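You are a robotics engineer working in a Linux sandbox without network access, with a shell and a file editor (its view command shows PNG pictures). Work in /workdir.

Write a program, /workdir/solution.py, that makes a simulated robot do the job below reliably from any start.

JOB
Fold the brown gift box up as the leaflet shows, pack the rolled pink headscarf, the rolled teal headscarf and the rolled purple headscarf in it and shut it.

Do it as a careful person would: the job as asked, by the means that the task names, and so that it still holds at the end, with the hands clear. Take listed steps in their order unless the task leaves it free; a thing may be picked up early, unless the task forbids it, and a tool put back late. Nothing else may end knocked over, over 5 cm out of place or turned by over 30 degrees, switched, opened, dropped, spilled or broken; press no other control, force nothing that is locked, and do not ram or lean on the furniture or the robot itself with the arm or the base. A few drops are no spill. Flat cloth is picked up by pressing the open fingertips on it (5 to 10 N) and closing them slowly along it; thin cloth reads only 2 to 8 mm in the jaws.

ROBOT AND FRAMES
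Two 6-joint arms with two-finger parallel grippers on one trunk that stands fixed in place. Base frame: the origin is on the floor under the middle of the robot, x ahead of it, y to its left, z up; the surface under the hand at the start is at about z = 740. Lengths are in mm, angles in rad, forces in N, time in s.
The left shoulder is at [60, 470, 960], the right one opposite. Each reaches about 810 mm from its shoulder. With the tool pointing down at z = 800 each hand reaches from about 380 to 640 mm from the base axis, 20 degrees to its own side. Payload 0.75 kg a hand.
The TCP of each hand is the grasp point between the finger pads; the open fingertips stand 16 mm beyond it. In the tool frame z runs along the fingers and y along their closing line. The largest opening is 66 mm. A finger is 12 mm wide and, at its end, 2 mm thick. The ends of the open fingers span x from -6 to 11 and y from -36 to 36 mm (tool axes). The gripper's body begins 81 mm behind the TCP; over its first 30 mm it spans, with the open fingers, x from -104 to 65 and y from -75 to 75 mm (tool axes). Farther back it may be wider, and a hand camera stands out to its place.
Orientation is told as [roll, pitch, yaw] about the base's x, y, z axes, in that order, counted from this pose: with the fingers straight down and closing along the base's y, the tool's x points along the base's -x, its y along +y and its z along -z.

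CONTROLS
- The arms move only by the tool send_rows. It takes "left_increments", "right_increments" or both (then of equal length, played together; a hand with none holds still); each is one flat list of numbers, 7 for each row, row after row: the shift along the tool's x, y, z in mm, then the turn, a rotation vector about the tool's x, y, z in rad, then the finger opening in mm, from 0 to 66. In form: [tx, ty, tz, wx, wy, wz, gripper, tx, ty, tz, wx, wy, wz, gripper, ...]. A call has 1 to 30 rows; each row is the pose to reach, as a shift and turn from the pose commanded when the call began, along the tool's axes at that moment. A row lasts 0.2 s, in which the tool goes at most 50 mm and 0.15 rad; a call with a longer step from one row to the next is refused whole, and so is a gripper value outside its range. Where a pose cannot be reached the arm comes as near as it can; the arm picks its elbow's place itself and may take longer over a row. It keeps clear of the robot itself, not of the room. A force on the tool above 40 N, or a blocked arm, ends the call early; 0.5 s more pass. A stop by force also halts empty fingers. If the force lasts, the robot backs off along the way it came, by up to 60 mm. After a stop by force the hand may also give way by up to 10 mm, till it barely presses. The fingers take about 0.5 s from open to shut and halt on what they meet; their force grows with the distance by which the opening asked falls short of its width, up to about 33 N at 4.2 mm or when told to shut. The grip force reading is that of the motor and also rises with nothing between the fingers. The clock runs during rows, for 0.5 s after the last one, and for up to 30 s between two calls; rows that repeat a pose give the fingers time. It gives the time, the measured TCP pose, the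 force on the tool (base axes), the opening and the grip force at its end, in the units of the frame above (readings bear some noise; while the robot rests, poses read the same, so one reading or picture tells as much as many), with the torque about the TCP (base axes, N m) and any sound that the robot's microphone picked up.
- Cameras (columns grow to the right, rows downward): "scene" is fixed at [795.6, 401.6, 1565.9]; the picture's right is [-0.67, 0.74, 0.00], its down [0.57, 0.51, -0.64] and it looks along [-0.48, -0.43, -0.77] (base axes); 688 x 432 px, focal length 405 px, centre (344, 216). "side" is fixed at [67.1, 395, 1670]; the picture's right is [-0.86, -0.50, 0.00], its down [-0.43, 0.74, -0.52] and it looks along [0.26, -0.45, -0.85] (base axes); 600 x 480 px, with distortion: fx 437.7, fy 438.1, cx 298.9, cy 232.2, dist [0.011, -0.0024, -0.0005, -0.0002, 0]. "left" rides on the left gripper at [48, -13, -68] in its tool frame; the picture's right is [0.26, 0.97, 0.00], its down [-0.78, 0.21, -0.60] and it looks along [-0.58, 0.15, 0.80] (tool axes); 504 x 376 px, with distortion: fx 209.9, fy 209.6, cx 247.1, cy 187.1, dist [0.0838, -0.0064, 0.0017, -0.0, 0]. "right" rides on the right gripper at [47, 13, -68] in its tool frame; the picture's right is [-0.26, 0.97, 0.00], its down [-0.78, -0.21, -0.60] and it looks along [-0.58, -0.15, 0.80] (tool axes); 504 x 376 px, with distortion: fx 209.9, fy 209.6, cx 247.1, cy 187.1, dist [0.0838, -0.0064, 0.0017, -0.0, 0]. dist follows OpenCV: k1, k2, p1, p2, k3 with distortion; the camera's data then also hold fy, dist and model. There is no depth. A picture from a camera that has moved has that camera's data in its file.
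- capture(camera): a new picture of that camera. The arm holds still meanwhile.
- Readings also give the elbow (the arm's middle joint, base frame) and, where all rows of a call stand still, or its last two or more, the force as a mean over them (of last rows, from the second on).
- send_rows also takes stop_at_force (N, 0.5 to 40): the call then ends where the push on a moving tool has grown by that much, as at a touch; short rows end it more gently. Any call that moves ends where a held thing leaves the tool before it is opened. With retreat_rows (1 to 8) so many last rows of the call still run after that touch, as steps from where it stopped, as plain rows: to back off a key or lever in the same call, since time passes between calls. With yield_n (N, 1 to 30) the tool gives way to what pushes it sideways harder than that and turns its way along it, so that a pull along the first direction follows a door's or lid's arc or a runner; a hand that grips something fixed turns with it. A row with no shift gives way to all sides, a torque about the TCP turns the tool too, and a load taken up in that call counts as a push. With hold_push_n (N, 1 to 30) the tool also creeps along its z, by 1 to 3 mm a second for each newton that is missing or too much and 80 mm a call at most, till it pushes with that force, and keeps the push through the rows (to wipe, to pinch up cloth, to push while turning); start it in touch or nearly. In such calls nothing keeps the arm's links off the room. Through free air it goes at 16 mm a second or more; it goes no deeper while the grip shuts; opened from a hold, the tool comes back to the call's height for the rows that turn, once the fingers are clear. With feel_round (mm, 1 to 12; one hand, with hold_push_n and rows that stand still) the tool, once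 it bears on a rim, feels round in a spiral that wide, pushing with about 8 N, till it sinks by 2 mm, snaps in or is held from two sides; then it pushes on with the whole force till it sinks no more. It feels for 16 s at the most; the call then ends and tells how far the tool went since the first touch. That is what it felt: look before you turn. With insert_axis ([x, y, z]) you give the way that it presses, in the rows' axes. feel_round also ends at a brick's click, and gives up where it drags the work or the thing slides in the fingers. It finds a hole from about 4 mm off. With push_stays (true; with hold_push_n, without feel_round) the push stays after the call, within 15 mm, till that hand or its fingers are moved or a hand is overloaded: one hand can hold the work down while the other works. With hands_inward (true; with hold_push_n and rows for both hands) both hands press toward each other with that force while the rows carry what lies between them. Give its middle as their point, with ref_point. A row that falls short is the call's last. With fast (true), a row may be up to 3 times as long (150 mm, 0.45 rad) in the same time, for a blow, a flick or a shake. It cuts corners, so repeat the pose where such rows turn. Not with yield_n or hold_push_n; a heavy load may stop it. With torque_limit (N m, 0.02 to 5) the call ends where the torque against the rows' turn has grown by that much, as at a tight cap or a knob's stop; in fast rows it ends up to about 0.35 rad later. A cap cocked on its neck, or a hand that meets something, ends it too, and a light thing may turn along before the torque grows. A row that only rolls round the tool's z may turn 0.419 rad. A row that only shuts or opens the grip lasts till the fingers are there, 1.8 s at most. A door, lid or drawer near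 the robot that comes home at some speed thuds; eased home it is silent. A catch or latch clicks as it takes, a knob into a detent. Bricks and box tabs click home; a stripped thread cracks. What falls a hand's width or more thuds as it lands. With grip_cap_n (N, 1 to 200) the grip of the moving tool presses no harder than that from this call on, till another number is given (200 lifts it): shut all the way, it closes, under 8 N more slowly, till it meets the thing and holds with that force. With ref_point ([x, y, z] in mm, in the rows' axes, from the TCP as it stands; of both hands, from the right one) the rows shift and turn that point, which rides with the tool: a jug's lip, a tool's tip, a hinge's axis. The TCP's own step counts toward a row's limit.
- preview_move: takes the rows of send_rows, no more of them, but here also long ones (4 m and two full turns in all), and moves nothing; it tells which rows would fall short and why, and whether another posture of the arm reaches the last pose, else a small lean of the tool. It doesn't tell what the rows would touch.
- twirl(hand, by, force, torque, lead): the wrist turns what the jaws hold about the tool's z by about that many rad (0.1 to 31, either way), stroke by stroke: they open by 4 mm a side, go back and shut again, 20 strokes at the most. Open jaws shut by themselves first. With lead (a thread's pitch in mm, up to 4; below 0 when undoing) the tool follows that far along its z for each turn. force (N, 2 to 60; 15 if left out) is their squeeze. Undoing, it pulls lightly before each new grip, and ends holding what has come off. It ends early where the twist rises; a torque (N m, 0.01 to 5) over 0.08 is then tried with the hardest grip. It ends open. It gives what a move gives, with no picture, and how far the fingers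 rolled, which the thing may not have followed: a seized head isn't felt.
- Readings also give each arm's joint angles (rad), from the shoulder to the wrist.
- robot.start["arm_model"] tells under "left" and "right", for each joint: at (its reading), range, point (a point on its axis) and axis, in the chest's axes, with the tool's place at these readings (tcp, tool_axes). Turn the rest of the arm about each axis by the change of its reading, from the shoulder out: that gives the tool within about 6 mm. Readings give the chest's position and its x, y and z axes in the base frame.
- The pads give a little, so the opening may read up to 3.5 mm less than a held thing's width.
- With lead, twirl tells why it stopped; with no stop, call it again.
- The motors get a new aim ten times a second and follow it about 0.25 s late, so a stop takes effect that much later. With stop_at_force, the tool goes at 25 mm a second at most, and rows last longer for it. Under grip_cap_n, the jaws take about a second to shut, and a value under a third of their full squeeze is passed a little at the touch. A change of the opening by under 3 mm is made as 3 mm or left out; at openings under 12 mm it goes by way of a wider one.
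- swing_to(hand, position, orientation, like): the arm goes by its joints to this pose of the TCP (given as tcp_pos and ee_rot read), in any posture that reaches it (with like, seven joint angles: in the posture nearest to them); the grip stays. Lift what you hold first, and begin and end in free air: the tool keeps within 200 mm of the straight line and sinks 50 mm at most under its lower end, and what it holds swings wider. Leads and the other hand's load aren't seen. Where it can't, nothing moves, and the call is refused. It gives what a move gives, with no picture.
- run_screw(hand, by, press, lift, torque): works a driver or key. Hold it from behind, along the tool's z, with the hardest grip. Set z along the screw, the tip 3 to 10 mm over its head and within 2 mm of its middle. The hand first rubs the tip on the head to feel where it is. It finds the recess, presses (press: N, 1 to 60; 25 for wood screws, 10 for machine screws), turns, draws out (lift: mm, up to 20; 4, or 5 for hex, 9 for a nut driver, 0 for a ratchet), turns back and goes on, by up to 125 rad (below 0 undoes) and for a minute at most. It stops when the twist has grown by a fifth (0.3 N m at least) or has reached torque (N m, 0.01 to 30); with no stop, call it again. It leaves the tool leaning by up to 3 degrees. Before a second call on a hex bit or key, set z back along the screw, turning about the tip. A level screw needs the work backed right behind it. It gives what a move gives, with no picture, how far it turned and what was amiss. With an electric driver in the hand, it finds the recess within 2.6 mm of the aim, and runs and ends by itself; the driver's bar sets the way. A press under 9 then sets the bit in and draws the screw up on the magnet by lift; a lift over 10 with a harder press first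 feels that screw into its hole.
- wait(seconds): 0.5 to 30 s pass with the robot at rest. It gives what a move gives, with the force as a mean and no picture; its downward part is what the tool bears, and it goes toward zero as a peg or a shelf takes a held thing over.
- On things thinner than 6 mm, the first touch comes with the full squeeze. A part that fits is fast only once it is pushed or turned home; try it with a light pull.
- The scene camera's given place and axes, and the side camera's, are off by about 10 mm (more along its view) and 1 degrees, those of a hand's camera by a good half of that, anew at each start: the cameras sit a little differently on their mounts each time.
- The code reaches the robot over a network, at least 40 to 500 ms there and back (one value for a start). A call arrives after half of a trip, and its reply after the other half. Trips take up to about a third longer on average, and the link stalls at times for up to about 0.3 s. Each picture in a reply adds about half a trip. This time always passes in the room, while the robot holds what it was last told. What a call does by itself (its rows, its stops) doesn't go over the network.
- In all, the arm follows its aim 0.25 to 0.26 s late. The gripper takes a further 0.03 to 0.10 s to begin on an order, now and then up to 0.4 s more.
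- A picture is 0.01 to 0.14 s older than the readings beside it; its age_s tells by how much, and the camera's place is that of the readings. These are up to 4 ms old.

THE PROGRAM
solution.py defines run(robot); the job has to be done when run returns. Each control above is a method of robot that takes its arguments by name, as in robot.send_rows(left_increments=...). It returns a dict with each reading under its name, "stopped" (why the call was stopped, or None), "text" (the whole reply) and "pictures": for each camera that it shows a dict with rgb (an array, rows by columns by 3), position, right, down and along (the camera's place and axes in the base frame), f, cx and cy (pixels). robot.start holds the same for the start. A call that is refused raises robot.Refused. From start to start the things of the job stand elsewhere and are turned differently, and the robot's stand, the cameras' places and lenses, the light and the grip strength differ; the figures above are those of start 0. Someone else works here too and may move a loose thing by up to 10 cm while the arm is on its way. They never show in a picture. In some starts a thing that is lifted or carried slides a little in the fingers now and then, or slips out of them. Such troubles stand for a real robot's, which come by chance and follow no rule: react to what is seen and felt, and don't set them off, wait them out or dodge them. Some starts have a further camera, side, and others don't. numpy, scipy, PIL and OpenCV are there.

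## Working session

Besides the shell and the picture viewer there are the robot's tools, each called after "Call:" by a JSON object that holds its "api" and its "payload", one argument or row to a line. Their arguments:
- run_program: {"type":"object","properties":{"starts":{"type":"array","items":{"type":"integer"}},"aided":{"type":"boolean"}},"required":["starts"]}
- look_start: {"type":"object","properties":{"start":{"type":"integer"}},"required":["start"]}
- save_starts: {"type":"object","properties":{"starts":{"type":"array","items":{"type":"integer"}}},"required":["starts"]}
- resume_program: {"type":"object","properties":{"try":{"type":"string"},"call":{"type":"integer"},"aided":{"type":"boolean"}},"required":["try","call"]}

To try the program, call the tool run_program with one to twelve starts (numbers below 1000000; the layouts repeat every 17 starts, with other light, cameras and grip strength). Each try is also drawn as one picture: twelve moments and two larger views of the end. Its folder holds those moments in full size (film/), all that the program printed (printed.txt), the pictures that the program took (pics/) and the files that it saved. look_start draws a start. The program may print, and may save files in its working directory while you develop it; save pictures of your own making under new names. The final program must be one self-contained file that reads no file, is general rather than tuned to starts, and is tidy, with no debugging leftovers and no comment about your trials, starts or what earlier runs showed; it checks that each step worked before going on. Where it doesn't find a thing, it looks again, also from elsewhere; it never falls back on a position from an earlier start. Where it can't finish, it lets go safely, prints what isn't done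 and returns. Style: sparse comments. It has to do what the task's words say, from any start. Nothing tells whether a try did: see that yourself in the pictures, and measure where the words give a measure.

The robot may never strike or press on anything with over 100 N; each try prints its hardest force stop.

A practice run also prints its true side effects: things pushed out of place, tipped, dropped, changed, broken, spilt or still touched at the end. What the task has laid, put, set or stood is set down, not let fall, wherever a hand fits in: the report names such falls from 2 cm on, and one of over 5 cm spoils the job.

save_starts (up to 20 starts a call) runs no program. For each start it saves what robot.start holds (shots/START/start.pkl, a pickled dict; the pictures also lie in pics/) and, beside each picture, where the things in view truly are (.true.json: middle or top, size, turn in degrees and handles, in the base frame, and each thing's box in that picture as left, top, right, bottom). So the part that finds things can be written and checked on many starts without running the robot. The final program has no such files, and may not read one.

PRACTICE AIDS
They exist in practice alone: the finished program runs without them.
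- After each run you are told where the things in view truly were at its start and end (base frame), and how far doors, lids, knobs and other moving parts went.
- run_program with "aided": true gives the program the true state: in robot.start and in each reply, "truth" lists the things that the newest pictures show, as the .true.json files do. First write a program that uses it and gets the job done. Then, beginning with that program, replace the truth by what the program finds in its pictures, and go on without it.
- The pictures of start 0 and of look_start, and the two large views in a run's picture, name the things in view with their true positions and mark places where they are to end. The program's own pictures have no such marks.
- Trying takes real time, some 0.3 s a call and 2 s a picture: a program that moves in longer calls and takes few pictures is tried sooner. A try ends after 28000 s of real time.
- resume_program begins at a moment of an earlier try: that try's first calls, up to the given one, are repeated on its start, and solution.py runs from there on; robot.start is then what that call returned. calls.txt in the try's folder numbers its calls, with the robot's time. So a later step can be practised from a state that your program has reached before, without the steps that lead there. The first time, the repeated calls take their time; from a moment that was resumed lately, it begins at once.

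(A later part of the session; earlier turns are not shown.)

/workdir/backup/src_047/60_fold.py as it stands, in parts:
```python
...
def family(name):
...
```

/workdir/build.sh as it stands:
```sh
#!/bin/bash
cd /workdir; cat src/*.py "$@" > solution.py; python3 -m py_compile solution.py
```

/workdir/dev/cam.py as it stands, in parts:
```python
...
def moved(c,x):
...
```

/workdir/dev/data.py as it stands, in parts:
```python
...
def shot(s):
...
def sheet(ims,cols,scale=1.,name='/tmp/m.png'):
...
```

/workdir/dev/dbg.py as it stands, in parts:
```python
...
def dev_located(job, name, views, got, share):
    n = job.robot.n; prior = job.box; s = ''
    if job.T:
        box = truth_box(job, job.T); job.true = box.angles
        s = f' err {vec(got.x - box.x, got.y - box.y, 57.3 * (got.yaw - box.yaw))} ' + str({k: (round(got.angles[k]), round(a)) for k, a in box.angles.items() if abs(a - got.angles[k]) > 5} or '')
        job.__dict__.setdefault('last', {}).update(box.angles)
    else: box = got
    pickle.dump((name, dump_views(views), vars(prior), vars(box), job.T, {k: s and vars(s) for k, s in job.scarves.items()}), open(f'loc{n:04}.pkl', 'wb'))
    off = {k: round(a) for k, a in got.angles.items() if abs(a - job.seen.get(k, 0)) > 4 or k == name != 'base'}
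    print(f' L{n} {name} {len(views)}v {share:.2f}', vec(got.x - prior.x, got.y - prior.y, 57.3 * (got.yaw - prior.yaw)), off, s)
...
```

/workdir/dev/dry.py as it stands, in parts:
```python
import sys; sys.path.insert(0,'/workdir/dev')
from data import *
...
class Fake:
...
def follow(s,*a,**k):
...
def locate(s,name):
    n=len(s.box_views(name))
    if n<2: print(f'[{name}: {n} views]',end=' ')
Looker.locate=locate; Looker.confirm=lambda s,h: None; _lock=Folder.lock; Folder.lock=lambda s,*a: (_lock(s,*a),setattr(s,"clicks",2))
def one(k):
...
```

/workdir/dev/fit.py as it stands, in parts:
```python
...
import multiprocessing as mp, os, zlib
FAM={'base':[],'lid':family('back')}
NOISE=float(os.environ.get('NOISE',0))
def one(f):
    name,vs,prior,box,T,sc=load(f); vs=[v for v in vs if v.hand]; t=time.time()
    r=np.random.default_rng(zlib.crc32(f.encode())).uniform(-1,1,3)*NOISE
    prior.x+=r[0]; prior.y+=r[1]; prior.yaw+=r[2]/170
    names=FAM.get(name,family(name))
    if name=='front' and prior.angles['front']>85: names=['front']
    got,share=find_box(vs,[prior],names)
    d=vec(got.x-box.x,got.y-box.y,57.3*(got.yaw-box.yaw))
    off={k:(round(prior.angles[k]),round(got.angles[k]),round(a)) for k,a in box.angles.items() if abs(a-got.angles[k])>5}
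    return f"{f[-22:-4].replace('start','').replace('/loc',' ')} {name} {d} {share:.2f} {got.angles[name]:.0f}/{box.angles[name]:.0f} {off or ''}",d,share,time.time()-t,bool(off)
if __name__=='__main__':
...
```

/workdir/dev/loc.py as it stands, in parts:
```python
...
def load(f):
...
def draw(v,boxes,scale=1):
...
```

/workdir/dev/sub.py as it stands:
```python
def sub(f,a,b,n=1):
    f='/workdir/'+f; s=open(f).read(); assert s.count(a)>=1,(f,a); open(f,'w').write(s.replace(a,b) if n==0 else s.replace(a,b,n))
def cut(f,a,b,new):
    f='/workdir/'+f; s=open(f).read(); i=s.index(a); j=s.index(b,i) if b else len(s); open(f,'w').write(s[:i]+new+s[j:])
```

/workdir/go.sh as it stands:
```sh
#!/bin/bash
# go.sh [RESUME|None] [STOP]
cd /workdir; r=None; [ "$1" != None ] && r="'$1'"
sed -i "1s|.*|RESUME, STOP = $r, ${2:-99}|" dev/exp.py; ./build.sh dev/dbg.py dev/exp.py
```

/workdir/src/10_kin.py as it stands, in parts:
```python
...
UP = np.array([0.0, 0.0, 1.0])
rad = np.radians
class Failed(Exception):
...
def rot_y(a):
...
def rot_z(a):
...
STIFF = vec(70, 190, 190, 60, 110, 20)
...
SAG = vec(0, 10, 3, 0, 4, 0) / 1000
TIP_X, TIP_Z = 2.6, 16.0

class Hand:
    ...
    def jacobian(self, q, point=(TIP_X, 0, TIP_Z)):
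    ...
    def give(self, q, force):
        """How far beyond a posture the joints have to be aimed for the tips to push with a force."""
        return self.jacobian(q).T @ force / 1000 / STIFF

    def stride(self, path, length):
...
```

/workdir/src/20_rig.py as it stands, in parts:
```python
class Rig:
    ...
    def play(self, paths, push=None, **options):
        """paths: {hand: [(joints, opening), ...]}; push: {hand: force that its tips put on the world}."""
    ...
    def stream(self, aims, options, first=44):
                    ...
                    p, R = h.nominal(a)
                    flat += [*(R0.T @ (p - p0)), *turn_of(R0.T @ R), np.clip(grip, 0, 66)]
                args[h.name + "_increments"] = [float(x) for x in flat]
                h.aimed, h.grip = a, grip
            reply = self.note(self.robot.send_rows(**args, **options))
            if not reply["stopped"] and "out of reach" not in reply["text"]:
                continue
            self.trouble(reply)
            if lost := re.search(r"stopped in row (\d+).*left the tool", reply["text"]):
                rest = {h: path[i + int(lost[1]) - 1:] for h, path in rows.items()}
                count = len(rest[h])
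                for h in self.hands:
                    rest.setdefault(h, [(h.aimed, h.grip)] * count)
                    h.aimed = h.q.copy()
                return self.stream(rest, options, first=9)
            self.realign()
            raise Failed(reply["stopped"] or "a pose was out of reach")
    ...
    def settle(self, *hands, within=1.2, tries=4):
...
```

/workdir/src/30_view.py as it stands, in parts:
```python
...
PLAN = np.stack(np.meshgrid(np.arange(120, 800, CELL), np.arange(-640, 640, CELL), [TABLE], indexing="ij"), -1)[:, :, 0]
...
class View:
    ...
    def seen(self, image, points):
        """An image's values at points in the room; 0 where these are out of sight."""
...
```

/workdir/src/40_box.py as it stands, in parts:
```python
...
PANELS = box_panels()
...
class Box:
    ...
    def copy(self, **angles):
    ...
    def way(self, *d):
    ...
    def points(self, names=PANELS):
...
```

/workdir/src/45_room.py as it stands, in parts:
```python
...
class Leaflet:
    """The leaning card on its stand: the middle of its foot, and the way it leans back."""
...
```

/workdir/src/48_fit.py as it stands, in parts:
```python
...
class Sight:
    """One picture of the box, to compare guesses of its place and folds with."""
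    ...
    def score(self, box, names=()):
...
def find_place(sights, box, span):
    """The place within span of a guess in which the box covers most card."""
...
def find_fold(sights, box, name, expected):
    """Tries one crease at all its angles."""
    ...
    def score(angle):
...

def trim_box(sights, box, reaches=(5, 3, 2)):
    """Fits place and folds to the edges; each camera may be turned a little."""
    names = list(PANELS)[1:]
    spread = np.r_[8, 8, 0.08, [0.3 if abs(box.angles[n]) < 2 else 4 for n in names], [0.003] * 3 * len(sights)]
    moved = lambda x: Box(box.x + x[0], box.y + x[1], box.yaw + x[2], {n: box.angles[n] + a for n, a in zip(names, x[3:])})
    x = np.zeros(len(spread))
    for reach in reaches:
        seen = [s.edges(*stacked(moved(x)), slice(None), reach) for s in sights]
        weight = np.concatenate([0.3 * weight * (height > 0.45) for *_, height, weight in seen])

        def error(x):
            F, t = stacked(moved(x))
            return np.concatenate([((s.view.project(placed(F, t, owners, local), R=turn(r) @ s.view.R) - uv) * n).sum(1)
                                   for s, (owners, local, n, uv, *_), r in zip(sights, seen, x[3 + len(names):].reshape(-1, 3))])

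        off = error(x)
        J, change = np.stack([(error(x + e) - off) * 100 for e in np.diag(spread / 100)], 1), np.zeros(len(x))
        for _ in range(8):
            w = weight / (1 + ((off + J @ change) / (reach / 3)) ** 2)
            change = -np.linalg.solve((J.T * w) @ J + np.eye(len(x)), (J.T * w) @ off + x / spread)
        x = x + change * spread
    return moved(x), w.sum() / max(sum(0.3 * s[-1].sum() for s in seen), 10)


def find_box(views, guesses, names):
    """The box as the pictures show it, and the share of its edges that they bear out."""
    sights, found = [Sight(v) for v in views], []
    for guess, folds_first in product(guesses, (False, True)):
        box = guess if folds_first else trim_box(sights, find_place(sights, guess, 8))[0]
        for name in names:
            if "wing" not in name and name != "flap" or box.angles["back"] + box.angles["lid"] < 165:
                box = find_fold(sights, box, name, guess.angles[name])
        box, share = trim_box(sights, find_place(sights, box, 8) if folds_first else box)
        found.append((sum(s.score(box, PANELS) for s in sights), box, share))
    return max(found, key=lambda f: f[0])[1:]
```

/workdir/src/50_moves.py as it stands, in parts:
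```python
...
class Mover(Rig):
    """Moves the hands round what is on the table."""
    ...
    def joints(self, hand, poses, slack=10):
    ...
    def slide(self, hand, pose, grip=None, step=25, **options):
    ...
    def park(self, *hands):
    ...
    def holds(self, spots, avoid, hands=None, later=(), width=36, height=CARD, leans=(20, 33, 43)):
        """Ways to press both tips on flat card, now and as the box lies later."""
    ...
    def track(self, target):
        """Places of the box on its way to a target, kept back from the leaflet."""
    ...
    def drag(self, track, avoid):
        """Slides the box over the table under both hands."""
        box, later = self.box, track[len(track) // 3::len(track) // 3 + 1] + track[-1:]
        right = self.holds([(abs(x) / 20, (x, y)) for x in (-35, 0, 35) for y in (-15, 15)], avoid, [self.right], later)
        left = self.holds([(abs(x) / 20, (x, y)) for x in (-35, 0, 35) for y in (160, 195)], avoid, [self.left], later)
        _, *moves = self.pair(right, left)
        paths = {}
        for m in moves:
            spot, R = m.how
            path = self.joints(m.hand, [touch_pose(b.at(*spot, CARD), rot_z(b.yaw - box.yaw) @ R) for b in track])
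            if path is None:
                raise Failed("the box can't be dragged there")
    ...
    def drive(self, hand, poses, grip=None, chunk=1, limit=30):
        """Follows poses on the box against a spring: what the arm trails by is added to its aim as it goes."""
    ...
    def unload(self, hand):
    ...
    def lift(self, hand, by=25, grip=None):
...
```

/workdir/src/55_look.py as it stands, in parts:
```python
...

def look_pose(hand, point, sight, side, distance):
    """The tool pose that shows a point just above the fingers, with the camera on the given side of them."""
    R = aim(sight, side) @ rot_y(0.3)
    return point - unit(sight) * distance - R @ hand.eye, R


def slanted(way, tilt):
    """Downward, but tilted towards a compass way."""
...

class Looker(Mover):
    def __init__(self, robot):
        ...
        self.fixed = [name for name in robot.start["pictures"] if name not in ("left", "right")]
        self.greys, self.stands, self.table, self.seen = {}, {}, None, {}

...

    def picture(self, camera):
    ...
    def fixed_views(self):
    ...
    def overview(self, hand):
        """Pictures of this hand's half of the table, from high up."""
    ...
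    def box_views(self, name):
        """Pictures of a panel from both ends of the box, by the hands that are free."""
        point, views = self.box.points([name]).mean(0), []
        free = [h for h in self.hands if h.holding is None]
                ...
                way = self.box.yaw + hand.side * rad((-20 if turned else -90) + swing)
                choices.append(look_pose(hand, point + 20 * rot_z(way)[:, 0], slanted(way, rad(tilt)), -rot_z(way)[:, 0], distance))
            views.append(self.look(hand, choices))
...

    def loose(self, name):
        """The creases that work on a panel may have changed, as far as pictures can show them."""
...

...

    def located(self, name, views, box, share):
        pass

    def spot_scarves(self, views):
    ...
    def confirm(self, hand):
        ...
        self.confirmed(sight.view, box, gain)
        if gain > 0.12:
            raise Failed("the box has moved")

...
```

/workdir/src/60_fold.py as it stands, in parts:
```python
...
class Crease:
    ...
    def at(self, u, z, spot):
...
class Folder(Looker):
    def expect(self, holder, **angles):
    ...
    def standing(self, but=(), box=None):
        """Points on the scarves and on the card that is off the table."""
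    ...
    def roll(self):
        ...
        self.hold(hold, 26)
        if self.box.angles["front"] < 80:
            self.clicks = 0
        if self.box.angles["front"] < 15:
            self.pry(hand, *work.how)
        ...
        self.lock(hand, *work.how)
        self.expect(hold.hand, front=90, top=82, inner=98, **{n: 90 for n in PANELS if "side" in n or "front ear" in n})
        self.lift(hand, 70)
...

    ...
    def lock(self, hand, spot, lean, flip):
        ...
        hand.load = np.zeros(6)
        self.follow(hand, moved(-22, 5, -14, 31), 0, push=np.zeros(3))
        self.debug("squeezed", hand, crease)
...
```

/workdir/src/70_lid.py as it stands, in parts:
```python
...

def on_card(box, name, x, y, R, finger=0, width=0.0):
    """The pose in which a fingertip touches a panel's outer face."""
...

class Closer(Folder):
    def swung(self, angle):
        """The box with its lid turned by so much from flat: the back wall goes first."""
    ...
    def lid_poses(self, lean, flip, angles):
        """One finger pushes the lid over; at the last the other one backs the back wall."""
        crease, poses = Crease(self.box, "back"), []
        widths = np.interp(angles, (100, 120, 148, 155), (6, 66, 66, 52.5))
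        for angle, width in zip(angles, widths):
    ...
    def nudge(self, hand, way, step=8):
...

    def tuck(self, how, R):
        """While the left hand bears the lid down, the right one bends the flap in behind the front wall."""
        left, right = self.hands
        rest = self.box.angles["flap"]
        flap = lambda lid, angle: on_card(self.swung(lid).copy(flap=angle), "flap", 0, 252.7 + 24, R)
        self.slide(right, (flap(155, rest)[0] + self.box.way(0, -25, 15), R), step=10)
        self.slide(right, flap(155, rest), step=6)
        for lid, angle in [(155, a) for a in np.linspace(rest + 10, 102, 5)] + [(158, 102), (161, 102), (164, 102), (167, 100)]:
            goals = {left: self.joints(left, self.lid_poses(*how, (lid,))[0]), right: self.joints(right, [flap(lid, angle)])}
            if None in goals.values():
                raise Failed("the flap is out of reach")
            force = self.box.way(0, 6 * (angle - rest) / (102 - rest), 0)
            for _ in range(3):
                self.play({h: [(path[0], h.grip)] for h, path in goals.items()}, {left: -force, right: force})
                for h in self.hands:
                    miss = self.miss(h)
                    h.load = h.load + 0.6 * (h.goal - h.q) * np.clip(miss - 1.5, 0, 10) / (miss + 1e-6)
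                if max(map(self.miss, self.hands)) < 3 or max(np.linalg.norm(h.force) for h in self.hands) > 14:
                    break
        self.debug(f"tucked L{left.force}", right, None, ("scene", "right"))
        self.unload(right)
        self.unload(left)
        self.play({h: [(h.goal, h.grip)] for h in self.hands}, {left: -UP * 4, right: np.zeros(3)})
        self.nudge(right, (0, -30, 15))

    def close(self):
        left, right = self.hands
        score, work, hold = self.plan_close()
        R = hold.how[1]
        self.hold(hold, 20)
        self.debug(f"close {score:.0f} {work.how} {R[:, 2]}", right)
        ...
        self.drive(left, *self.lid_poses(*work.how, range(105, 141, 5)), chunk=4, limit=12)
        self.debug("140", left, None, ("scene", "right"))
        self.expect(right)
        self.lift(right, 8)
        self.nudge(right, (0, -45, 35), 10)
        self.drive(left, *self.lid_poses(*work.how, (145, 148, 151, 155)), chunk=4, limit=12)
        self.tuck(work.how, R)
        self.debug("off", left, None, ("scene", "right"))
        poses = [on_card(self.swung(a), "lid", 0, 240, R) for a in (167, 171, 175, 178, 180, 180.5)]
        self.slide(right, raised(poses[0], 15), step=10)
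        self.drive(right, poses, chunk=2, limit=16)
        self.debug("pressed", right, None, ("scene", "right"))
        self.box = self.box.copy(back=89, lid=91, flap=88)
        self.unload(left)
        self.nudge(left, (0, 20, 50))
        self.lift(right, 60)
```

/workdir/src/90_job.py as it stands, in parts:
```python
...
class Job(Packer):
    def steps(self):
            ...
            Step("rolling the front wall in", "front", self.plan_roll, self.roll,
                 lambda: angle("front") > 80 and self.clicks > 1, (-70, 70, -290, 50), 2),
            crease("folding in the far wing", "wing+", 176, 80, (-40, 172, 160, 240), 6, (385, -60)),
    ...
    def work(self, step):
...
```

```bash
cd /workdir; awk '$1>=190 && $1<=206' runs/048_start1/log.txt | sed 's/q5=[0-9.]*//g; s/ w[0-9.]* g[0-9]*//g' | cut -c1-170
```

```text
190 t379 l tip[361.9 116.9 745.3] m24.4 o6 F[ 0.9 -0.2  1.5]  | r tip[436.3 -30.6 743.9] m2.2 o29 F[ 0.3  2.  12.1]  
191 t380 l tip[361.4 116.8 745.3] m0.8 o24 F[ 2.7 -1.1 12. ]  | r tip[436.1 -30.8 743.4] m2.8 o28 F[ 0.9  3.3 10.1]  
192 t381 l tip[361.  116.6 745.1] m0.7 o22 F[ 2.8 -1.  12.9]  | r tip[436.1 -30.8 743.4] m2.8 o28 F[ 0.7  3.6 12. ]  
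193 t382 l tip[361.7 117.2 745.1] m1.2 o21 F[-0.4 -2.2 13. ]  | r tip[436.1 -30.8 743.4] m2.8 o28 F[ 1.6  2.1 10.8]  
194 t384 l tip[362.9 119.  745.4] m6.1 o42 F[-14.6   1.7  26.7]  | r tip[434.4 -33.  744.3] m6.5 o49 F[11.2  4.7 12.5]  
195 t386 l tip[370.2 122.1 745. ] m5.2 o45 F[-16.   -1.2  24. ]  | r tip[424.8 -37.7 743.6] m10.5 o55 F[11.4  2.2 16.2]  
196 t388 l tip[391.3 132.1 744.9] m15.8 o38 F[-12.2  -1.6  17.4]  | r tip[410.1 -35.3 744.7] m10.7 o57 F[11.6  0.2 16.4]  
197 t390 l tip[398.2 130.4 744.5] m10.4 o26 F[-9.   2.2 13.3]  | r tip[402.9 -37.8 744.2] m7.7 o56 F[10.4  1.4 17.3]  
199 t391 l tip[400.  129.7 745.4] m2.1 o26 F[-7.4 -0.4 10.7]  | r tip[403.3 -38.5 744.4] m0.9 o2 F[-0.1  0.3  0.7]  
200 t393 l tip[403.9 131.6 745. ] m6.0 o22 F[-5.7 -0.7  9. ]  | r tip[405.7 -40.2 766.9] m23.4 o11 F[ 1.7  2.  -1.2]  
201 t394 l tip[404.1 132.4 745. ] m0.9 o0 F[-0.1  0.7  3.1]  | r tip[405.9 -39.9 768. ] m3.3 o10 F[ 2.5  0.9 -1.9]  
202 t395 l tip[403.2 133.1 768.7] m24.0 o7 F[ 2.  -0.5 -2.4]  | r tip[405.9 -39.9 768. ] m3.3 o10 F[ 1.4  1.3 -1.2]  
203 t397 l tip[409.7  41.4 891.8] m160.2 o14 F[ 0.1  0.5 -2.2]  | r tip[405.3 -38.9 769.1] m2.1 o8 F[ 1.5  1.6 -1.6]  
204 t398 l tip[413.9  41.4 894.7] m2.5 o13 F[-0.5 -0.4 -1. ]  | r tip[405.3 -38.9 769.1] m2.1 o8 F[ 2.3  2.1 -1.8]  
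206 t403 l tip[286.1 370.6 975.1] m401.3 o3 F[ 2.3 -1.1  0.4]  | r tip[405.4 -38.7 769.6] m2.2 o8 F[ 1.3  1.  -1.6]  
```

```bash
cd /workdir; cat > /tmp/e.py <<'EOF'
import sys; sys.path.insert(0,'/workdir/dev')
from sub import *
f='src/48_fit.py'
sub(f,'def trim_box(sights, box, reaches=(5, 3, 2)):','''def find_bend(sights, box, name, child):
    """Tries a wall and the panel beyond it at all their angles together."""
    guesses = [box.copy(**{name: a, child: b}) for a in range(0, 91, 9) for b in range(-9, 100, 9)]
    return max([box] + guesses, key=lambda guess: sum(s.score(guess) for s in sights))


def trim_box(sights, box, frozen, reaches=(5, 3, 2)):''')
sub(f,'''    names = list(PANELS)[1:]
    spread''','''    names = [n for n in list(PANELS)[1:] if n not in frozen]
    spread''')
sub(f,'box.yaw + x[2], {n: box.angles[n] + a for n, a in zip(names, x[3:])})','box.yaw + x[2], box.angles | {n: box.angles[n] + a for n, a in zip(names, x[3:])})')
cut(f,'def find_box(',None,'''def find_box(views, guesses, names, known):
    """The box as the pictures show it, and the share of its edges that they bear out."""
    sights, found = [Sight(v) for v in views], []
    for guess, folds_first in product(guesses, (False, True)):
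        box = guess.copy(**known)
        if not folds_first:
            box = trim_box(sights, find_place(sights, box, 8), known)[0]
        for pair in (("back", "lid"), ("front", "top")):
            if folds_first and pair[0] in names and pair[1] not in known:
                box = find_bend(sights, box, *pair)
        for name in names:
            tucked = PANELS[name][0] == "lid" and box.angles["back"] + box.angles["lid"] > 172
            if name not in known and not tucked:
                box = find_fold(sights, box, name, guess.angles[name])
        box, share = trim_box(sights, find_place(sights, box, 8) if folds_first else box, known)
        found.append((sum(s.score(box, PANELS) for s in sights), box, share))
    return max(found, key=lambda f: f[0])[1:]
''')
f='src/55_look.py'
sub(f,'''class Looker(Mover):''','''LOCKED = {"front": 89.5, "top": 81, "inner": 98, "side+": 89.3, "side-": 89.3, "front ear+": 89.6, "front ear-": 89.6}


class Looker(Mover):''')
cut(f,'    def loose(self, name):','    def located(','''    def known(self):
        return LOCKED if self.locked else {}

    def locate(self, name):
        """Finds the box anew; where it isn't about as expected, both hands stand off and search for it."""
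        names = [] if name == "base" else family("back" if name == "lid" else name)
        names += ["front ear+", "front ear-"] * (name in ("top", "front"))
        guesses = [self.box, self.box.copy(**self.seen)]
        for attempt in range(3):
            views, known = self.box_views(name), self.known()
            if name == "front" and self.clicks > 1:
                known = {n: a for n, a in LOCKED.items() if n != "front"}
            box, share = find_box(views, guesses, names, known)
            if share < 0.55:
                box, share = find_box(views, [box], names, known)
            self.located(name, views, box, share)
            if share > 0.5 - 0.05 * attempt:
                self.box, self.seen = box, box.angles
                self.locked = self.clicks > 1 and box.angles["front"] > 78
                return self.spot_scarves(views)
            if any(hand.holding is not None for hand in self.hands):
                raise Failed("the box isn't as it should be")
            self.park(*self.hands)
            sights = [Sight(v) for v in self.fixed_views() + self.overview(self.left) + self.overview(self.right)]
            self.box = max((find_place(sights, guess, 64) for guess in guesses), key=lambda b: sum(s.score(b) for s in sights))
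            guesses = [self.box, self.box.copy(**self.seen)]
            if attempt:
                names, self.clicks = list(PANELS)[1:], 2 * self.locked
        raise Failed("the box is not in sight")

    def peek(self, *names):
        """Some creases as both hands see them from where they are."""
        views = [self.picture(hand) for hand in self.hands]
        box, share = find_box(views, [self.box], names, self.known())
        self.located("peek", views, box, share)
        self.box = box

''')
sub(f,"self.greys, self.stands, self.table, self.seen = {}, {}, None, {}","self.greys, self.stands, self.table, self.seen, self.locked = {}, {}, None, {}, False")
sub(f,"gain > 0.12","gain > 0.035")
f='src/10_kin.py'
sub(f,'''        return self.jacobian(q).T @ force / 1000 / STIFF
''','''        J = self.jacobian(q)
        give = J.T @ force / 1000 / STIFF
        return give * MOST_GIVE / max(np.linalg.norm(J @ give), MOST_GIVE)
''')
sub(f,"TIP_X, TIP_Z =","MOST_GIVE = 64.0\nTIP_X, TIP_Z =")
f='src/50_moves.py'
cut(f,'        right = self.holds([(abs(x) / 20','        _, *moves','''        flat = lambda name: abs(box.angles[name]) < 4
        fore = [-15, -45] + [-98] * flat("front") + [-150] * (flat("front") and flat("top"))
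        hind = [165, 200, 232] + [272] * flat("flap")
        right, left = (self.holds([(abs(x) / 20 + abs(y - ys[-1]) / 12, (x, y)) for x in (-35, 0, 35) for y in ys], avoid, [hand], later)
                       for hand, ys in ((self.right, fore), (self.left, hind)))
''')
sub('src/90_job.py','lambda: angle("front") > 80 and self.clicks > 1,','lambda: self.locked,')
sub('src/60_fold.py','''        if self.box.angles["front"] < 80:
            self.clicks = 0
''','''        if self.box.angles["front"] < 78:
            self.clicks = 0
''')
sub('src/60_fold.py','''front=90, top=82, inner=98, **{n: 90 for n in PANELS if "side" in n or "front ear" in n})''','**LOCKED)')
f='src/70_lid.py'
cut(f,'    def tuck(self','    def close(self','''    def tuck(self, how, R):
        """While the left hand bears the lid down, the right one bends the flap in behind the front wall."""
        left, right = self.hands
        start, rest = self.rest("back"), self.box.angles["flap"]
        flap = lambda lid, angle: on_card(self.swung(lid).copy(flap=angle), "flap", 0, 252.7 + 30, R)
        self.slide(right, (flap(start, rest)[0] + self.box.way(0, -18, 15), R), step=10)
        self.settle(right, within=2)
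        self.slide(right, flap(start, rest), step=6)
        for lid, angle in [(start, a) for a in np.linspace(rest + 10, 103, 5)] + [(a, 103) for a in np.linspace(start, 167, 6)[1:]]:
            goals = {left: self.joints(left, self.lid_poses(*how, (lid - start + POISED,))[0]), right: self.joints(right, [flap(lid, angle)])}
            if None in goals.values():
                raise Failed("the flap is out of reach")
            force = self.box.way(0, 10 * (angle - rest) / (103 - rest), 0)
            for _ in range(3):
                self.play({h: [(path[0], h.grip)] for h, path in goals.items()}, {left: -force, right: force})
                for h in self.hands:
                    miss = self.miss(h)
                    h.load = h.load + 0.6 * (h.goal - h.q) * np.clip(miss - 1, 0, 10) / (miss + 1e-6)
                if self.miss(left) < 3.5 and self.miss(right) < 2.5 or max(np.linalg.norm(h.force) for h in self.hands) > 21:
                    break
            if lid == start and angle > 102:
                self.debug(f"bent L{left.force} m{self.miss(right):.1f}", right)
        self.debug(f"tucked L{left.force}", right)
        self.unload(right)
        self.unload(left)
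        self.play({h: [(h.goal, h.grip)] for h in self.hands}, {left: -UP * 4, right: np.zeros(3)})
        self.nudge(right, (0, -45, 35), 10)
        self.box = self.swung(166).copy(flap=92)

''')
cut(f,'        self.debug("140"','        poses = [on_card(self.swung(a), "lid", 0, 240','''        self.expect(right)
        self.lift(right, 8)
        self.nudge(right, (0, -50, 55), 10)
        for _ in range(4):
            self.drive(left, *self.lid_poses(*work.how, (145, 148, 151, POISED)), chunk=4, limit=12)
            self.box = self.swung(POISED)
            self.peek("lid", "flap")
            self.tuck(work.how, R)
            self.peek("lid", "flap")
            if self.box.angles["flap"] > 76 and self.rest("back") > 160:
                break
            self.nudge(right, (0, -5, 20))
        else:
            raise Failed("the flap stayed outside")
''')
sub(f,'def on_card(','POISED = 154\n\n\ndef on_card(')
sub(f,'np.interp(angles, (100, 120, 148, 155), (6, 66, 66, 52.5))','np.interp(angles, (100, 120, 147, POISED), (6, 66, 66, 52.5))')
sub('dev/dbg.py',"off = {k: round(a) for k, a in got.angles.items() if abs(a - job.seen.get(k, 0)) > 4 or k == name != 'base'}","off = {k: round(a) for k, a in got.angles.items() if abs(a - job.seen.get(k, 0)) > 4 or k == name != 'base' or name == 'peek' and k in ('back', 'lid', 'flap')}")
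sub('dev/fit.py',"""    if name=='front' and prior.angles['front']>85: names=['front']
    got,share=find_box(vs,[prior],names)""","""    known=LOCKED if box.angles['front']>85 else {}
    if known and 'top' in T: box.angles|={k:LOCKED[k] for k in LOCKED if k not in T}
    if box.angles['front']<85 and name in ('top','front'): names=names+['front ear+','front ear-']
    got,share=find_box(vs[:int(os.environ.get('NV',3))],[prior],names,known)""")
sub('dev/fit.py',"FAM={'base':[],","FAM={'peek':['lid','flap'],'base':[],")
sub('dev/fit.py',"{got.angles[name]:.0f}/{box.angles[name]:.0f}","{got.angles.get(name,0):.0f}/{box.angles.get(name,0):.0f}")
sub('dev/dry.py','Looker.locate=locate;','Looker.locate=locate; Looker.peek=lambda s,*n: None;')
sub('dev/dry.py','setattr(s,"clicks",2)','setattr(s,"locked",True)')
EOF
python3 /tmp/e.py; ./build.sh; python3 dev/fit.py bad '04[5-8]*' 2>&1 | cut -c1-200 | tail -42
```

```text
046_4 0637 front [ 0.5 -2.6 -0. ] 0.70 54/51 {'inner': (1, 1, 9)}
047_4 1336 lid [-0.7 -0.3 -0.1] 0.59 88/94 {'lid': (91, 88, 94), 'back ear+': (84, 84, 90), 'back ear-': (84, 82, 90)}
048_0 1097 wing- [0.1 0.2 0.4] 0.72 91/98 {'wing-': (97, 91, 98)}
048_0 1172 lid [-1.7  4.5  0.5] 0.60 -2/0 {'flap': (48, 57, 48)}
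048_0 1274 base [-0.9  0.6  0.6] 0.65 0/0 {'flap': (37, 35, 40)}
048_0 1320 base [0.1 0.7 0.5] 0.65 0/0 {'flap': (35, 33, 40)}
048_0 1364 base [0.  0.2 0.5] 0.67 0/0 {'flap': (34, 33, 40)}
048_0 1432 lid [-0.4 -0.2  1. ] 0.35 0/55 {'back': (89, 91, 52), 'lid': (91, 0, 55), 'flap': (88, 21, -3), 'wing+': (93, 104, 90), 'back ear-': (81, 81, 86), 'wing-': (89, 105, 91)}
048_0 1465 lid [0.6 0.6 0.7] 0.30 29/62 {'back': (89, 69, 60), 'lid': (91, 29, 62), 'flap': (88, 35, 4), 'back ear-': (81, 81, 87), 'wing-': (89, 0, 91)}
048_0 1498 lid [-0.7  0.1  1.2] 0.31 28/62 {'back': (89, 70, 59), 'lid': (91, 28, 62), 'flap': (88, 38, 5), 'wing+': (93, 100, 90), 'back ear-': (81, 81, 87)}
048_0 1533 lid [-0.2  0.3  0.9] 0.23 0/61 {'back': (89, 90, 60), 'lid': (91, 0, 61), 'flap': (88, 75, 5), 'wing+': (93, 111, 90), 'back ear-': (81, 81, 87), 'wing-': (89, 0, 91)}
048_0 1566 lid [-0.2  0.6  0.8] 0.32 28/62 {'back': (89, 69, 60), 'lid': (91, 28, 62), 'flap': (88, 38, 7), 'wing+': (93, 99, 90), 'back ear-': (81, 81, 87), 'wing-': (89, 4, 91)}
048_0 1599 lid [-1.1  0.2  1.1] 0.30 31/62 {'back': (89, 67, 60), 'lid': (91, 31, 62), 'flap': (88, 39, 7), 'wing+': (93, 99, 90), 'back ear-': (81, 81, 87)}
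048_0 1634 lid [0.7 0.  0.5] 0.31 28/62 {'back': (89, 69, 60), 'lid': (91, 28, 62), 'flap': (88, 40, 6), 'back ear-': (81, 81, 87)}
048_0 1667 lid [0.1 0.5 0.8] 0.36 39/62 {'lid': (91, 39, 62), 'flap': (88, 32, 7), 'wing+': (93, 98, 90), 'back ear-': (81, 81, 87)}
048_0 1700 lid [-0.6  1.1  0.7] 0.32 28/61 {'back': (89, 69, 59), 'lid': (91, 28, 61), 'flap': (88, 40, 6), 'wing+': (93, 98, 90), 'back ear-': (81, 81, 87)}
048_1 0836 wing- [0.5 0.6 0.4] 0.74 1/0 {'back ear-': (80, 78, 83)}
048_1 0855 wing- [0.2 0.6 0.3] 0.76 0/0 {'back ear-': (78, 77, 83)}
048_1 0890 wing- [0.1 0.6 0.4] 0.77 1/0 {'back ear-': (76, 76, 83)}
048_1 0909 wing- [0.1 0.4 0.4] 0.76 1/0 {'back ear-': (75, 76, 83)}
148 median [ 0.2 -0.1  0.3] mad [0.6 0.4 0.2] share 0.23 0.70 t 1.2
```

```bash
cd /workdir; cat > /tmp/v.py <<'EOF'
import sys; sys.path.insert(0,'/workdir/dev')
from loc import *
ims=[]
for f in sys.argv[1:]:
    name,vs,prior,box,T,sc=load('/workdir/runs/'+f); own=[v for v in vs if v.hand]
    ims+=[draw(v,[(box,(255,0,0))]) for v in own]+[np.zeros((376,504,3),np.uint8)]*(3-len(own))
sheet(ims,3,0.9)
EOF
cp /tmp/v.py dev/show.py; python3 dev/show.py 048_start0/loc1465.pkl 047_start4/loc1336.pkl
```

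```text
(no output)
```

View /tmp/m.png

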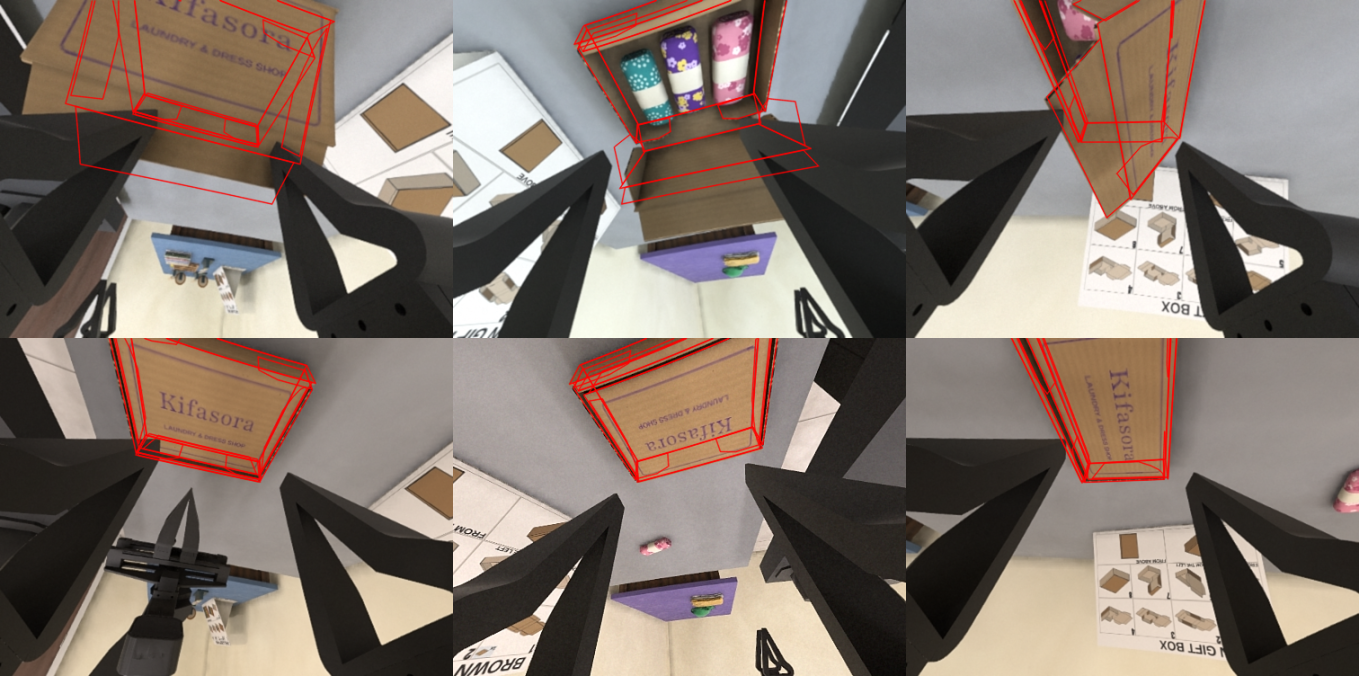

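```bash
cd /workdir; cat > /tmp/e.py <<'EOF'
import sys; sys.path.insert(0,'/workdir/dev')
from sub import *
f='src/55_look.py'
sub(f,'def look_pose(hand, point, sight, side, distance):','def look_pose(hand, point, sight, side, distance, pitch=0.3):')
sub(f,'rot_y(0.3)','rot_y(pitch)')
sub(f,'point + 20 * rot_z(way)[:, 0], slanted(way, rad(tilt)), -rot_z(way)[:, 0], distance))','point, slanted(way, rad(tilt)), -rot_z(way)[:, 0], distance, 0.36))')
sub(f,'point, views = self.box.points([name]).mean(0), []','point, views = 0.75 * self.box.points([name]).mean(0) + 0.25 * self.box.at(0, 0, 0), []')
sub('src/70_lid.py','''        self.box = self.box.copy(back=89, lid=91, flap=88)
        self.unload(left)
        self.nudge(left, (0, 20, 50))
        self.lift(right, 60)
''','''        self.unload(left)
        self.nudge(left, (0, 60, 50))
        self.lift(right, 15)
        self.nudge(right, (0, -70, 40))
        # Until the lid is seen to stay shut, the hands keep clear of where it would spring to.
        self.seen, self.box = self.box.copy(back=89, lid=91, flap=88).angles, self.box.copy(back=50, lid=52, flap=50)
''')
sub('dev/dry.py',"""    n=len(s.box_views(name))
""","""    n=len(s.box_views(name))
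    if s.box.angles['back']==50: s.box=s.box.copy(**s.seen)
""")
EOF
python3 /tmp/e.py; ./build.sh; time python3 dev/dry.py | cut -c1-330
```

```text
< truncated: earlier output is in /tmp/bash_jobs.1000/ad95a23ab550/stdout >
,0 folding in the near wing: no room for both hands
>386,-85,0 folding in the near wing: no room for both hands
>386,-85,0 folding in the near wing: no room for both hands
>386,-85,0 folding in the near wing: no room for both hands
>386,-85,0 folding in the near wing: no room for both hands
>386,-85,0 folding in the near wing: no room for both hands
>386,-85,0 folding in the near wing: no room for both hands
FAIL folding in the near wing folding in the near wing failed 
 468c 126s
 1: 9 15 >392,-5,0 5 6 4 4 teR[0,0]9@390,-500 >386,-45,-8 -2 >398,-25,0 1 10 >386,-85,0 folding in the near wing: no room for both hands
>386,-85,0 folding in the near wing: no room for both hands
>386,-85,0 folding in the near wing: no room for both hands
>386,-85,0 folding in the near wing: no room for both hands
>386,-85,0 folding in the near wing: no room for both hands
>386,-85,0 folding in the near wing: no room for both hands
>386,-85,0 folding in the near wing: no room for both hands
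FAIL folding in the near wing folding in the near wing failed 
 448c 124s
 2: 10 7 5 6 >398,-25,0 5 5 >380,-5,-12 -2 >398,-25,0 teR[0,0]10@450,-420 1 10 >386,-85,0 folding in the near wing: no room for both hands
>386,-85,0 folding in the near wing: no room for both hands
>386,-85,0 folding in the near wing: no room for both hands
>386,-85,0 folding in the near wing: no room for both hands
>386,-85,0 folding in the near wing: no room for both hands
>386,-85,0 folding in the near wing: no room for both hands
>386,-85,0 folding in the near wing: no room for both hands
FAIL folding in the near wing folding in the near wing failed 
 442c 137s
 3: 9 14 >392,-5,0 5 6 4 4 teR[0,0]9@300,-420 >386,-45,-8 puR[0,0]13@420,-400 -2 >398,-25,0 1 10 >386,-85,0 folding in the near wing: no room for both hands
>386,-85,0 folding in the near wing: no room for both hands
>386,-85,0 folding in the near wing: no room for both hands
>386,-85,0 folding in the near wing: no room for both hands
>386,-85,0 folding in the near wing: no room for both hands
>386,-85,0 folding in the near wing: no room for both hands
>386,-85,0 folding in the near wing: no room for both hands
FAIL folding in the near wing folding in the near wing failed 
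 463c 123s
 4: 6 9 >392,-5,0 5 6 4 4 piL[0,0]12@510,360 >386,-45,-8 teR[0,0]12@390,-400 -2 >398,-25,0 puR[0,0]11@540,-340 1 10 >386,-85,0 folding in the near wing: no room for both hands
>386,-85,0 folding in the near wing: no room for both hands
>386,-85,0 folding in the near wing: no room for both hands
>386,-85,0 folding in the near wing: no room for both hands
>386,-85,0 folding in the near wing: no room for both hands
>386,-85,0 folding in the near wing: no room for both hands
>386,-85,0 folding in the near wing: no room for both hands
FAIL folding in the near wing folding in the near wing failed 
 472c 122s
 5: teR[0,0]9@390,-400 puR[0,0]7@390,-500 >368,-25,0 7 >398,-25,0 9 >392,-5,0 5 6 4 4 >386,-45,-8 -2 >398,-25,0 1 10 >386,-85,0 folding in the near wing: no room for both hands
>386,-85,0 folding in the near wing: no room for both hands
>386,-85,0 folding in the near wing: no room for both hands
>386,-85,0 folding in the near wing: no room for both hands
>386,-85,0 folding in the near wing: no room for both hands
>386,-85,0 folding in the near wing: no room for both hands
>386,-85,0 folding in the near wing: no room for both hands
FAIL folding in the near wing folding in the near wing failed 
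 505c 134s
 6: 14 9 piL[0,0]13@330,360 >392,-5,0 5 5 4 4 teR[0,0]9@390,-480 >374,-25,-4 -2 >398,-25,0 puR[0,0]8@510,-420 1 >386,-65,0 folding in the far wing: no room for both hands
>386,-65,0 folding in the far wing: no room for both hands
>386,-65,0 folding in the far wing: no room for both hands
>386,-65,0 folding in the far wing: no room for both hands
>386,-65,0 folding in the far wing: no room for both hands
>386,-65,0 folding in the far wing: no room for both hands
>386,-65,0 folding in the far wing: no room for both hands
FAIL folding in the far wing fold
Still running in the background as job /tmp/bash_jobs.1000/ad95a23ab550 (pid 7740).
```

```bash
cd /workdir; kill -- -$(cat /tmp/bash_jobs.1000/ad95a23ab550/pid); cat > /tmp/t.py <<'EOF'
import sys; sys.path.insert(0,'/workdir/dev')
from dry import *
d,T,_=shot(0); job=Job(Fake(d)); job.leaflet=Leaflet(646,44,rad(-12)); job.scarves={}
job.box=Box(398,-25,0,LOCKED|{'back ear+':82,'back ear-':82,'wing+':96}); job.table=PLAN[...,0]>200
job.park(*job.hands)
op=Mover.pair
def pair(a,b): print(len(a),len(b),[round(m.room) for m in a[:5]],[round(m.room) for m in b[:5]]); return op(a,b)
job.pair=pair
tr=job.track(Box(386,-85,0,job.box.angles)); print(len(tr))
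try: job.drag(tr,job.standing())
except Exception: traceback.print_exc(limit=-3)
EOF
python3 /tmp/t.py
```

```text
14
0 173 [] [22, 22, 22, 22, 22]Traceback (most recent call last):
  File "/workdir/solution.py", line 1213, in drag
    _, *moves = self.pair(right, left)
                ~~~~~~~~~^^^^^^^^^^^^^
  File "/tmp/t.py", line 7, in pair
    def pair(a,b): print(len(a),len(b),[round(m.room) for m in a[:5]],[round(m.room) for m in b[:5]]); return op(a,b)
                                                                                                              ~~^^^^^
  File "/workdir/solution.py", line 1160, in pair
    raise Failed("no room for both hands")
solution.Failed: no room for both hands
```

```bash
cd /workdir; cat > /tmp/e.py <<'EOF'
import sys; sys.path.insert(0,'/workdir/dev')
from sub import *
f='src/50_moves.py'
sub(f,'fore = [-15, -45] +','fore = [25, -10, -40] +')
sub(f,'for x in (-35, 0, 35) for y in ys], avoid, [hand], later)\n                       for','for x in (-35, 0, 35) for y in ys], avoid, [hand], later,\n                                  leans=(8, 22, 38)) for')
EOF
python3 /tmp/e.py; ./build.sh; python3 /tmp/t.py; (python3 dev/dry.py > /tmp/dry.txt 2>&1 &) ; sleep 560; cut -c1-250 /tmp/dry.txt
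```

```text
14
16 228 [22, 16, 22, 16, 16] [22, 22, 22, 22, 22]
 0: 15 piL[0,0]10@390,360 >398,-25,0 9 >392,-5,0 5 6 4 4 >386,-45,-8 -2 >398,-25,0 1 10 >386,-85,0 9 13 12 piL[-12,0]11@335,-81 teR[0,0]12@437,-81 puR[12,0]5@386,-81  684c 76s
 1: 9 15 >392,-5,0 5 6 4 4 teR[0,0]9@390,-500 >386,-45,-8 -2 >398,-25,0 1 10 >386,-85,0 9 13 12 piL[-12,0]12@335,-81 teR[0,0]14@437,-81 puR[0,0]7@386,-81  664c 73s
 2: 10 7 5 6 >398,-25,0 5 5 >380,-5,-12 -2 >398,-25,0 teR[0,0]10@450,-420 1 10 >386,-85,0 9 13 12 piL[12,0]12@335,-81 teR[0,0]14@437,-81 puR[0,0]7@386,-81  659c 76s
 3: 9 14 >392,-5,0 5 6 4 4 teR[0,0]9@300,-420 >386,-45,-8 puR[0,0]13@420,-400 -2 >398,-25,0 1 10 >386,-85,0 9 13 12 piL[12,0]12@335,-81 teR[0,0]14@437,-81 puR[0,0]7@386,-81  682c 66s
 4: 6 9 >392,-5,0 5 6 4 4 piL[0,0]12@510,360 >386,-45,-8 teR[0,0]12@390,-400 -2 >398,-25,0 puR[0,0]11@540,-340 1 10 >386,-85,0 9 13 12 piL[12,0]12@335,-81 teR[0,0]14@437,-81 puR[0,0]7@386,-81  689c 68s
 5: teR[0,0]9@390,-400 puR[0,0]7@390,-500 >368,-25,0 7 >398,-25,0 9 >392,-5,0 5 6 4 4 >386,-45,-8 -2 >398,-25,0 1 10 >386,-85,0 9 13 12 piL[12,0]11@335,-81 teR[0,0]14@437,-81 puR[0,0]7@386,-81  722c 72s
 6: 14 9 piL[0,0]13@330,360 >392,-5,0 5 5 4 4 teR[0,0]9@390,-480 >374,-25,-4 -2 >398,-25,0 puR[0,0]8@510,-420 1 >386,-65,0 10 9 13 12 piL[-12,0]11@335,-61 teR[0,0]14@437,-61 puR[0,0]7@386,-61  695c 56s
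 7: teR[0,0]9@390,-400 12 8 piL[0,0]13@390,400 >392,-5,0 5 6 4 4 >386,-45,-8 puR[-12,0]6@390,-500 -2 >398,-25,0 1 10 >386,-85,0 9 13 12 piL[-12,0]11@335,-81 teR[0,0]14@437,-81 puR[0,0]7@386,-81  692c 66s
 8: 15 teR[-24,0]6@360,-400 >398,-25,0 9 >392,-5,0 5 6 4 4 >386,-45,-8 -2 >398,-25,0 1 10 >386,-85,0 9 13 12 piL[12,0]12@335,-81 teR[0,0]14@437,-81 puR[0,0]7@386,-81  688c 72s
 9: 13 puR[0,14]3@300,-400 >386,-85,12 10 piL[0,-14]5@300,360 >338,-5,0 5 5 >380,-25,12 5 4 >344,-65,0 -3 >362,-85,4 puR[0,0]7@510,-440 -1 >368,-85,12 10 >380,-65,0 9 13 12 piL[-12,0]12@329,-61 teR[0,0]14@431,-61 puR[0,0]7@380,-61  757c 100s
10: 13 puR[0,0]10@390,-400 >398,-25,0 9 >392,-5,0 5 6 4 4 >386,-45,-8 -2 >398,-25,0 1 10 >386,-85,0 9 13 12 piL[-12,0]12@335,-81 teR[24,14]5@437,-81 puR[0,0]7@386,-81  685c 70s
11: 8 >392,-45,8 10 4 5 6 5 >356,-45,-4 -1 >386,-45,4 teR[0,0]11@450,-420 -1 >374,-85,4 9 >392,-85,0 10 13 12 piL[12,0]11@341,-81 teR[0,0]14@443,-81 puR[0,0]7@392,-81  688c 72s
12: 10 piL[0,0]12@390,480 >392,115,0 9 >350,15,-4 4 5 >380,35,4 4 4 >386,75,-4 -1 >374,35,0 teR[0,0]9@450,-420 1 [UNREACH ['roll1757', '<lambda>26', 'lock1781'] ] rolling the front wall in: the right hand can't reach
1 [UNREACH ['roll1757', '<lambda>26', 'lock1781'] ] rolling the front wall in: the right hand can't reach
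1 [UNREACH ['roll1757', '<lambda>26', 'lock1781'] ] rolling the front wall in: the right hand can't reach
1 [UNREACH ['roll1757', '<lambda>26', 'lock1781'] ] rolling the front wall in: the right hand can't reach
1 [UNREACH ['roll1757', '<lambda>26', 'lock1781'] ] rolling the front wall in: the right hand can't reach
1 [UNREACH ['roll1757', '<lambda>26', 'lock1781'] ] rolling the front wall in: the right hand can't reach
1 [UNREACH ['roll1757', '<lambda>26', 'lock1781'] ] rolling the front wall in: the right hand can't reach
FAIL rolling the front wall in rolling the front wall in failed 
 794c 106s
13: 15 piL[0,0]11@390,360 >398,-25,0 9 >392,-5,0 5 6 4 4 >386,-45,-8 -2 >398,-25,0 1 10 >386,-85,0 9 13 12 piL[-12,0]11@335,-81 teR[0,0]14@437,-81 puR[0,0]7@386,-81  688c 77s
```

```bash
cd /workdir; tail -3 /tmp/dry.txt | cut -c1-250; cat > /tmp/e.py <<'EOF'
import sys; sys.path.insert(0,'/workdir/dev')
from sub import *
f='src/60_fold.py'
sub(f,'self.follow(hand, moved(-22, 5, -14, 31), 0, push=np.zeros(3))','self.follow(hand, moved(-22, 5, -14, 31), 0, push=np.zeros(3), slack=30)')
EOF
python3 /tmp/e.py; cat > dev/rep.py <<'EOF'
import sys,re,glob
# compact report: rep.py RUNGLOB
for d in sorted(glob.glob(f'/workdir/runs/{sys.argv[1]}')):
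    print('==',d.split('/')[-1]); line=''
    for l in open(d+'/printed.txt'):
        l=l.rstrip()
        m=re.match(r' L(\d+) (.+?) (\d)v ([\d.]+) \[(.*?)\] (\{.*?\}) *(?:err \[(.*?)\] *(.*))?',l)
        if m:
            n,name,_,sh,mv,ang,err,bad=m.groups(); mv=[float(x) for x in mv.split()]; err=[float(x) for x in (err or '0').split()]
            a=eval(ang); s=f' {n}:'+(name if name in('base','peek') else '')+','.join(f'{k.replace("front ear","fe").replace("back ear","be")}{v}' if k[-1] not in '+-' else f'{k.replace("front ear","fe").replace("back ear","be")}={v}' for k,v in a.items() if name=='peek' and k in ('back','lid','flap') or k==name or name=='lid' and k=='back')
            if max(abs(mv[0]),abs(mv[1]),2*abs(mv[2]))>6: s+=f'(mv {mv[0]:.0f},{mv[1]:.0f},{mv[2]:.0f})'
            if float(sh)<.55: s+=f'(sh {sh})'
            if max(map(abs,err))>3: s+=f'(ERR {err})'
            if bad: s+=bad.replace("'",'').replace(' ','')
            line+=s
        elif l.startswith('MARK'): line+=' |'+l.split()[1]
        elif l.startswith('  TROUBLE'):
            if 'left the tool' in l: line+=' ~'+l.split()[1]
            else: line+='\n  '+re.sub(r"'stops so far: \d+', |; the commanded.*",'',l)[2:150]+'\n'
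        elif l.startswith('  confirm'): line+=' '+l.strip()
        elif re.match(r'  \d+ (jam|dragged)',l): line+=' '+('jam' if 'jam' in l else '>')
        elif not l.startswith('  '): line+='\n  '+l[:140]+'\n'
    print(re.sub(r'\n+','\n',line).strip())
EOF
./go.sh None
```

```text
FAIL folding in the far wing folding in the far wing failed 
 474c 69s
15: 8 8 >386,-25,0 5 6 4 4 >380,-5,-8 -1 >398,-25,0 teR[0,0]10@540,-340 1 10 >386,-85,0 9 13 12 piL[12,0]12@335,-81 teR[0,0]14@437,-81 puR[0,0]7@386,-81  661c 65s
```

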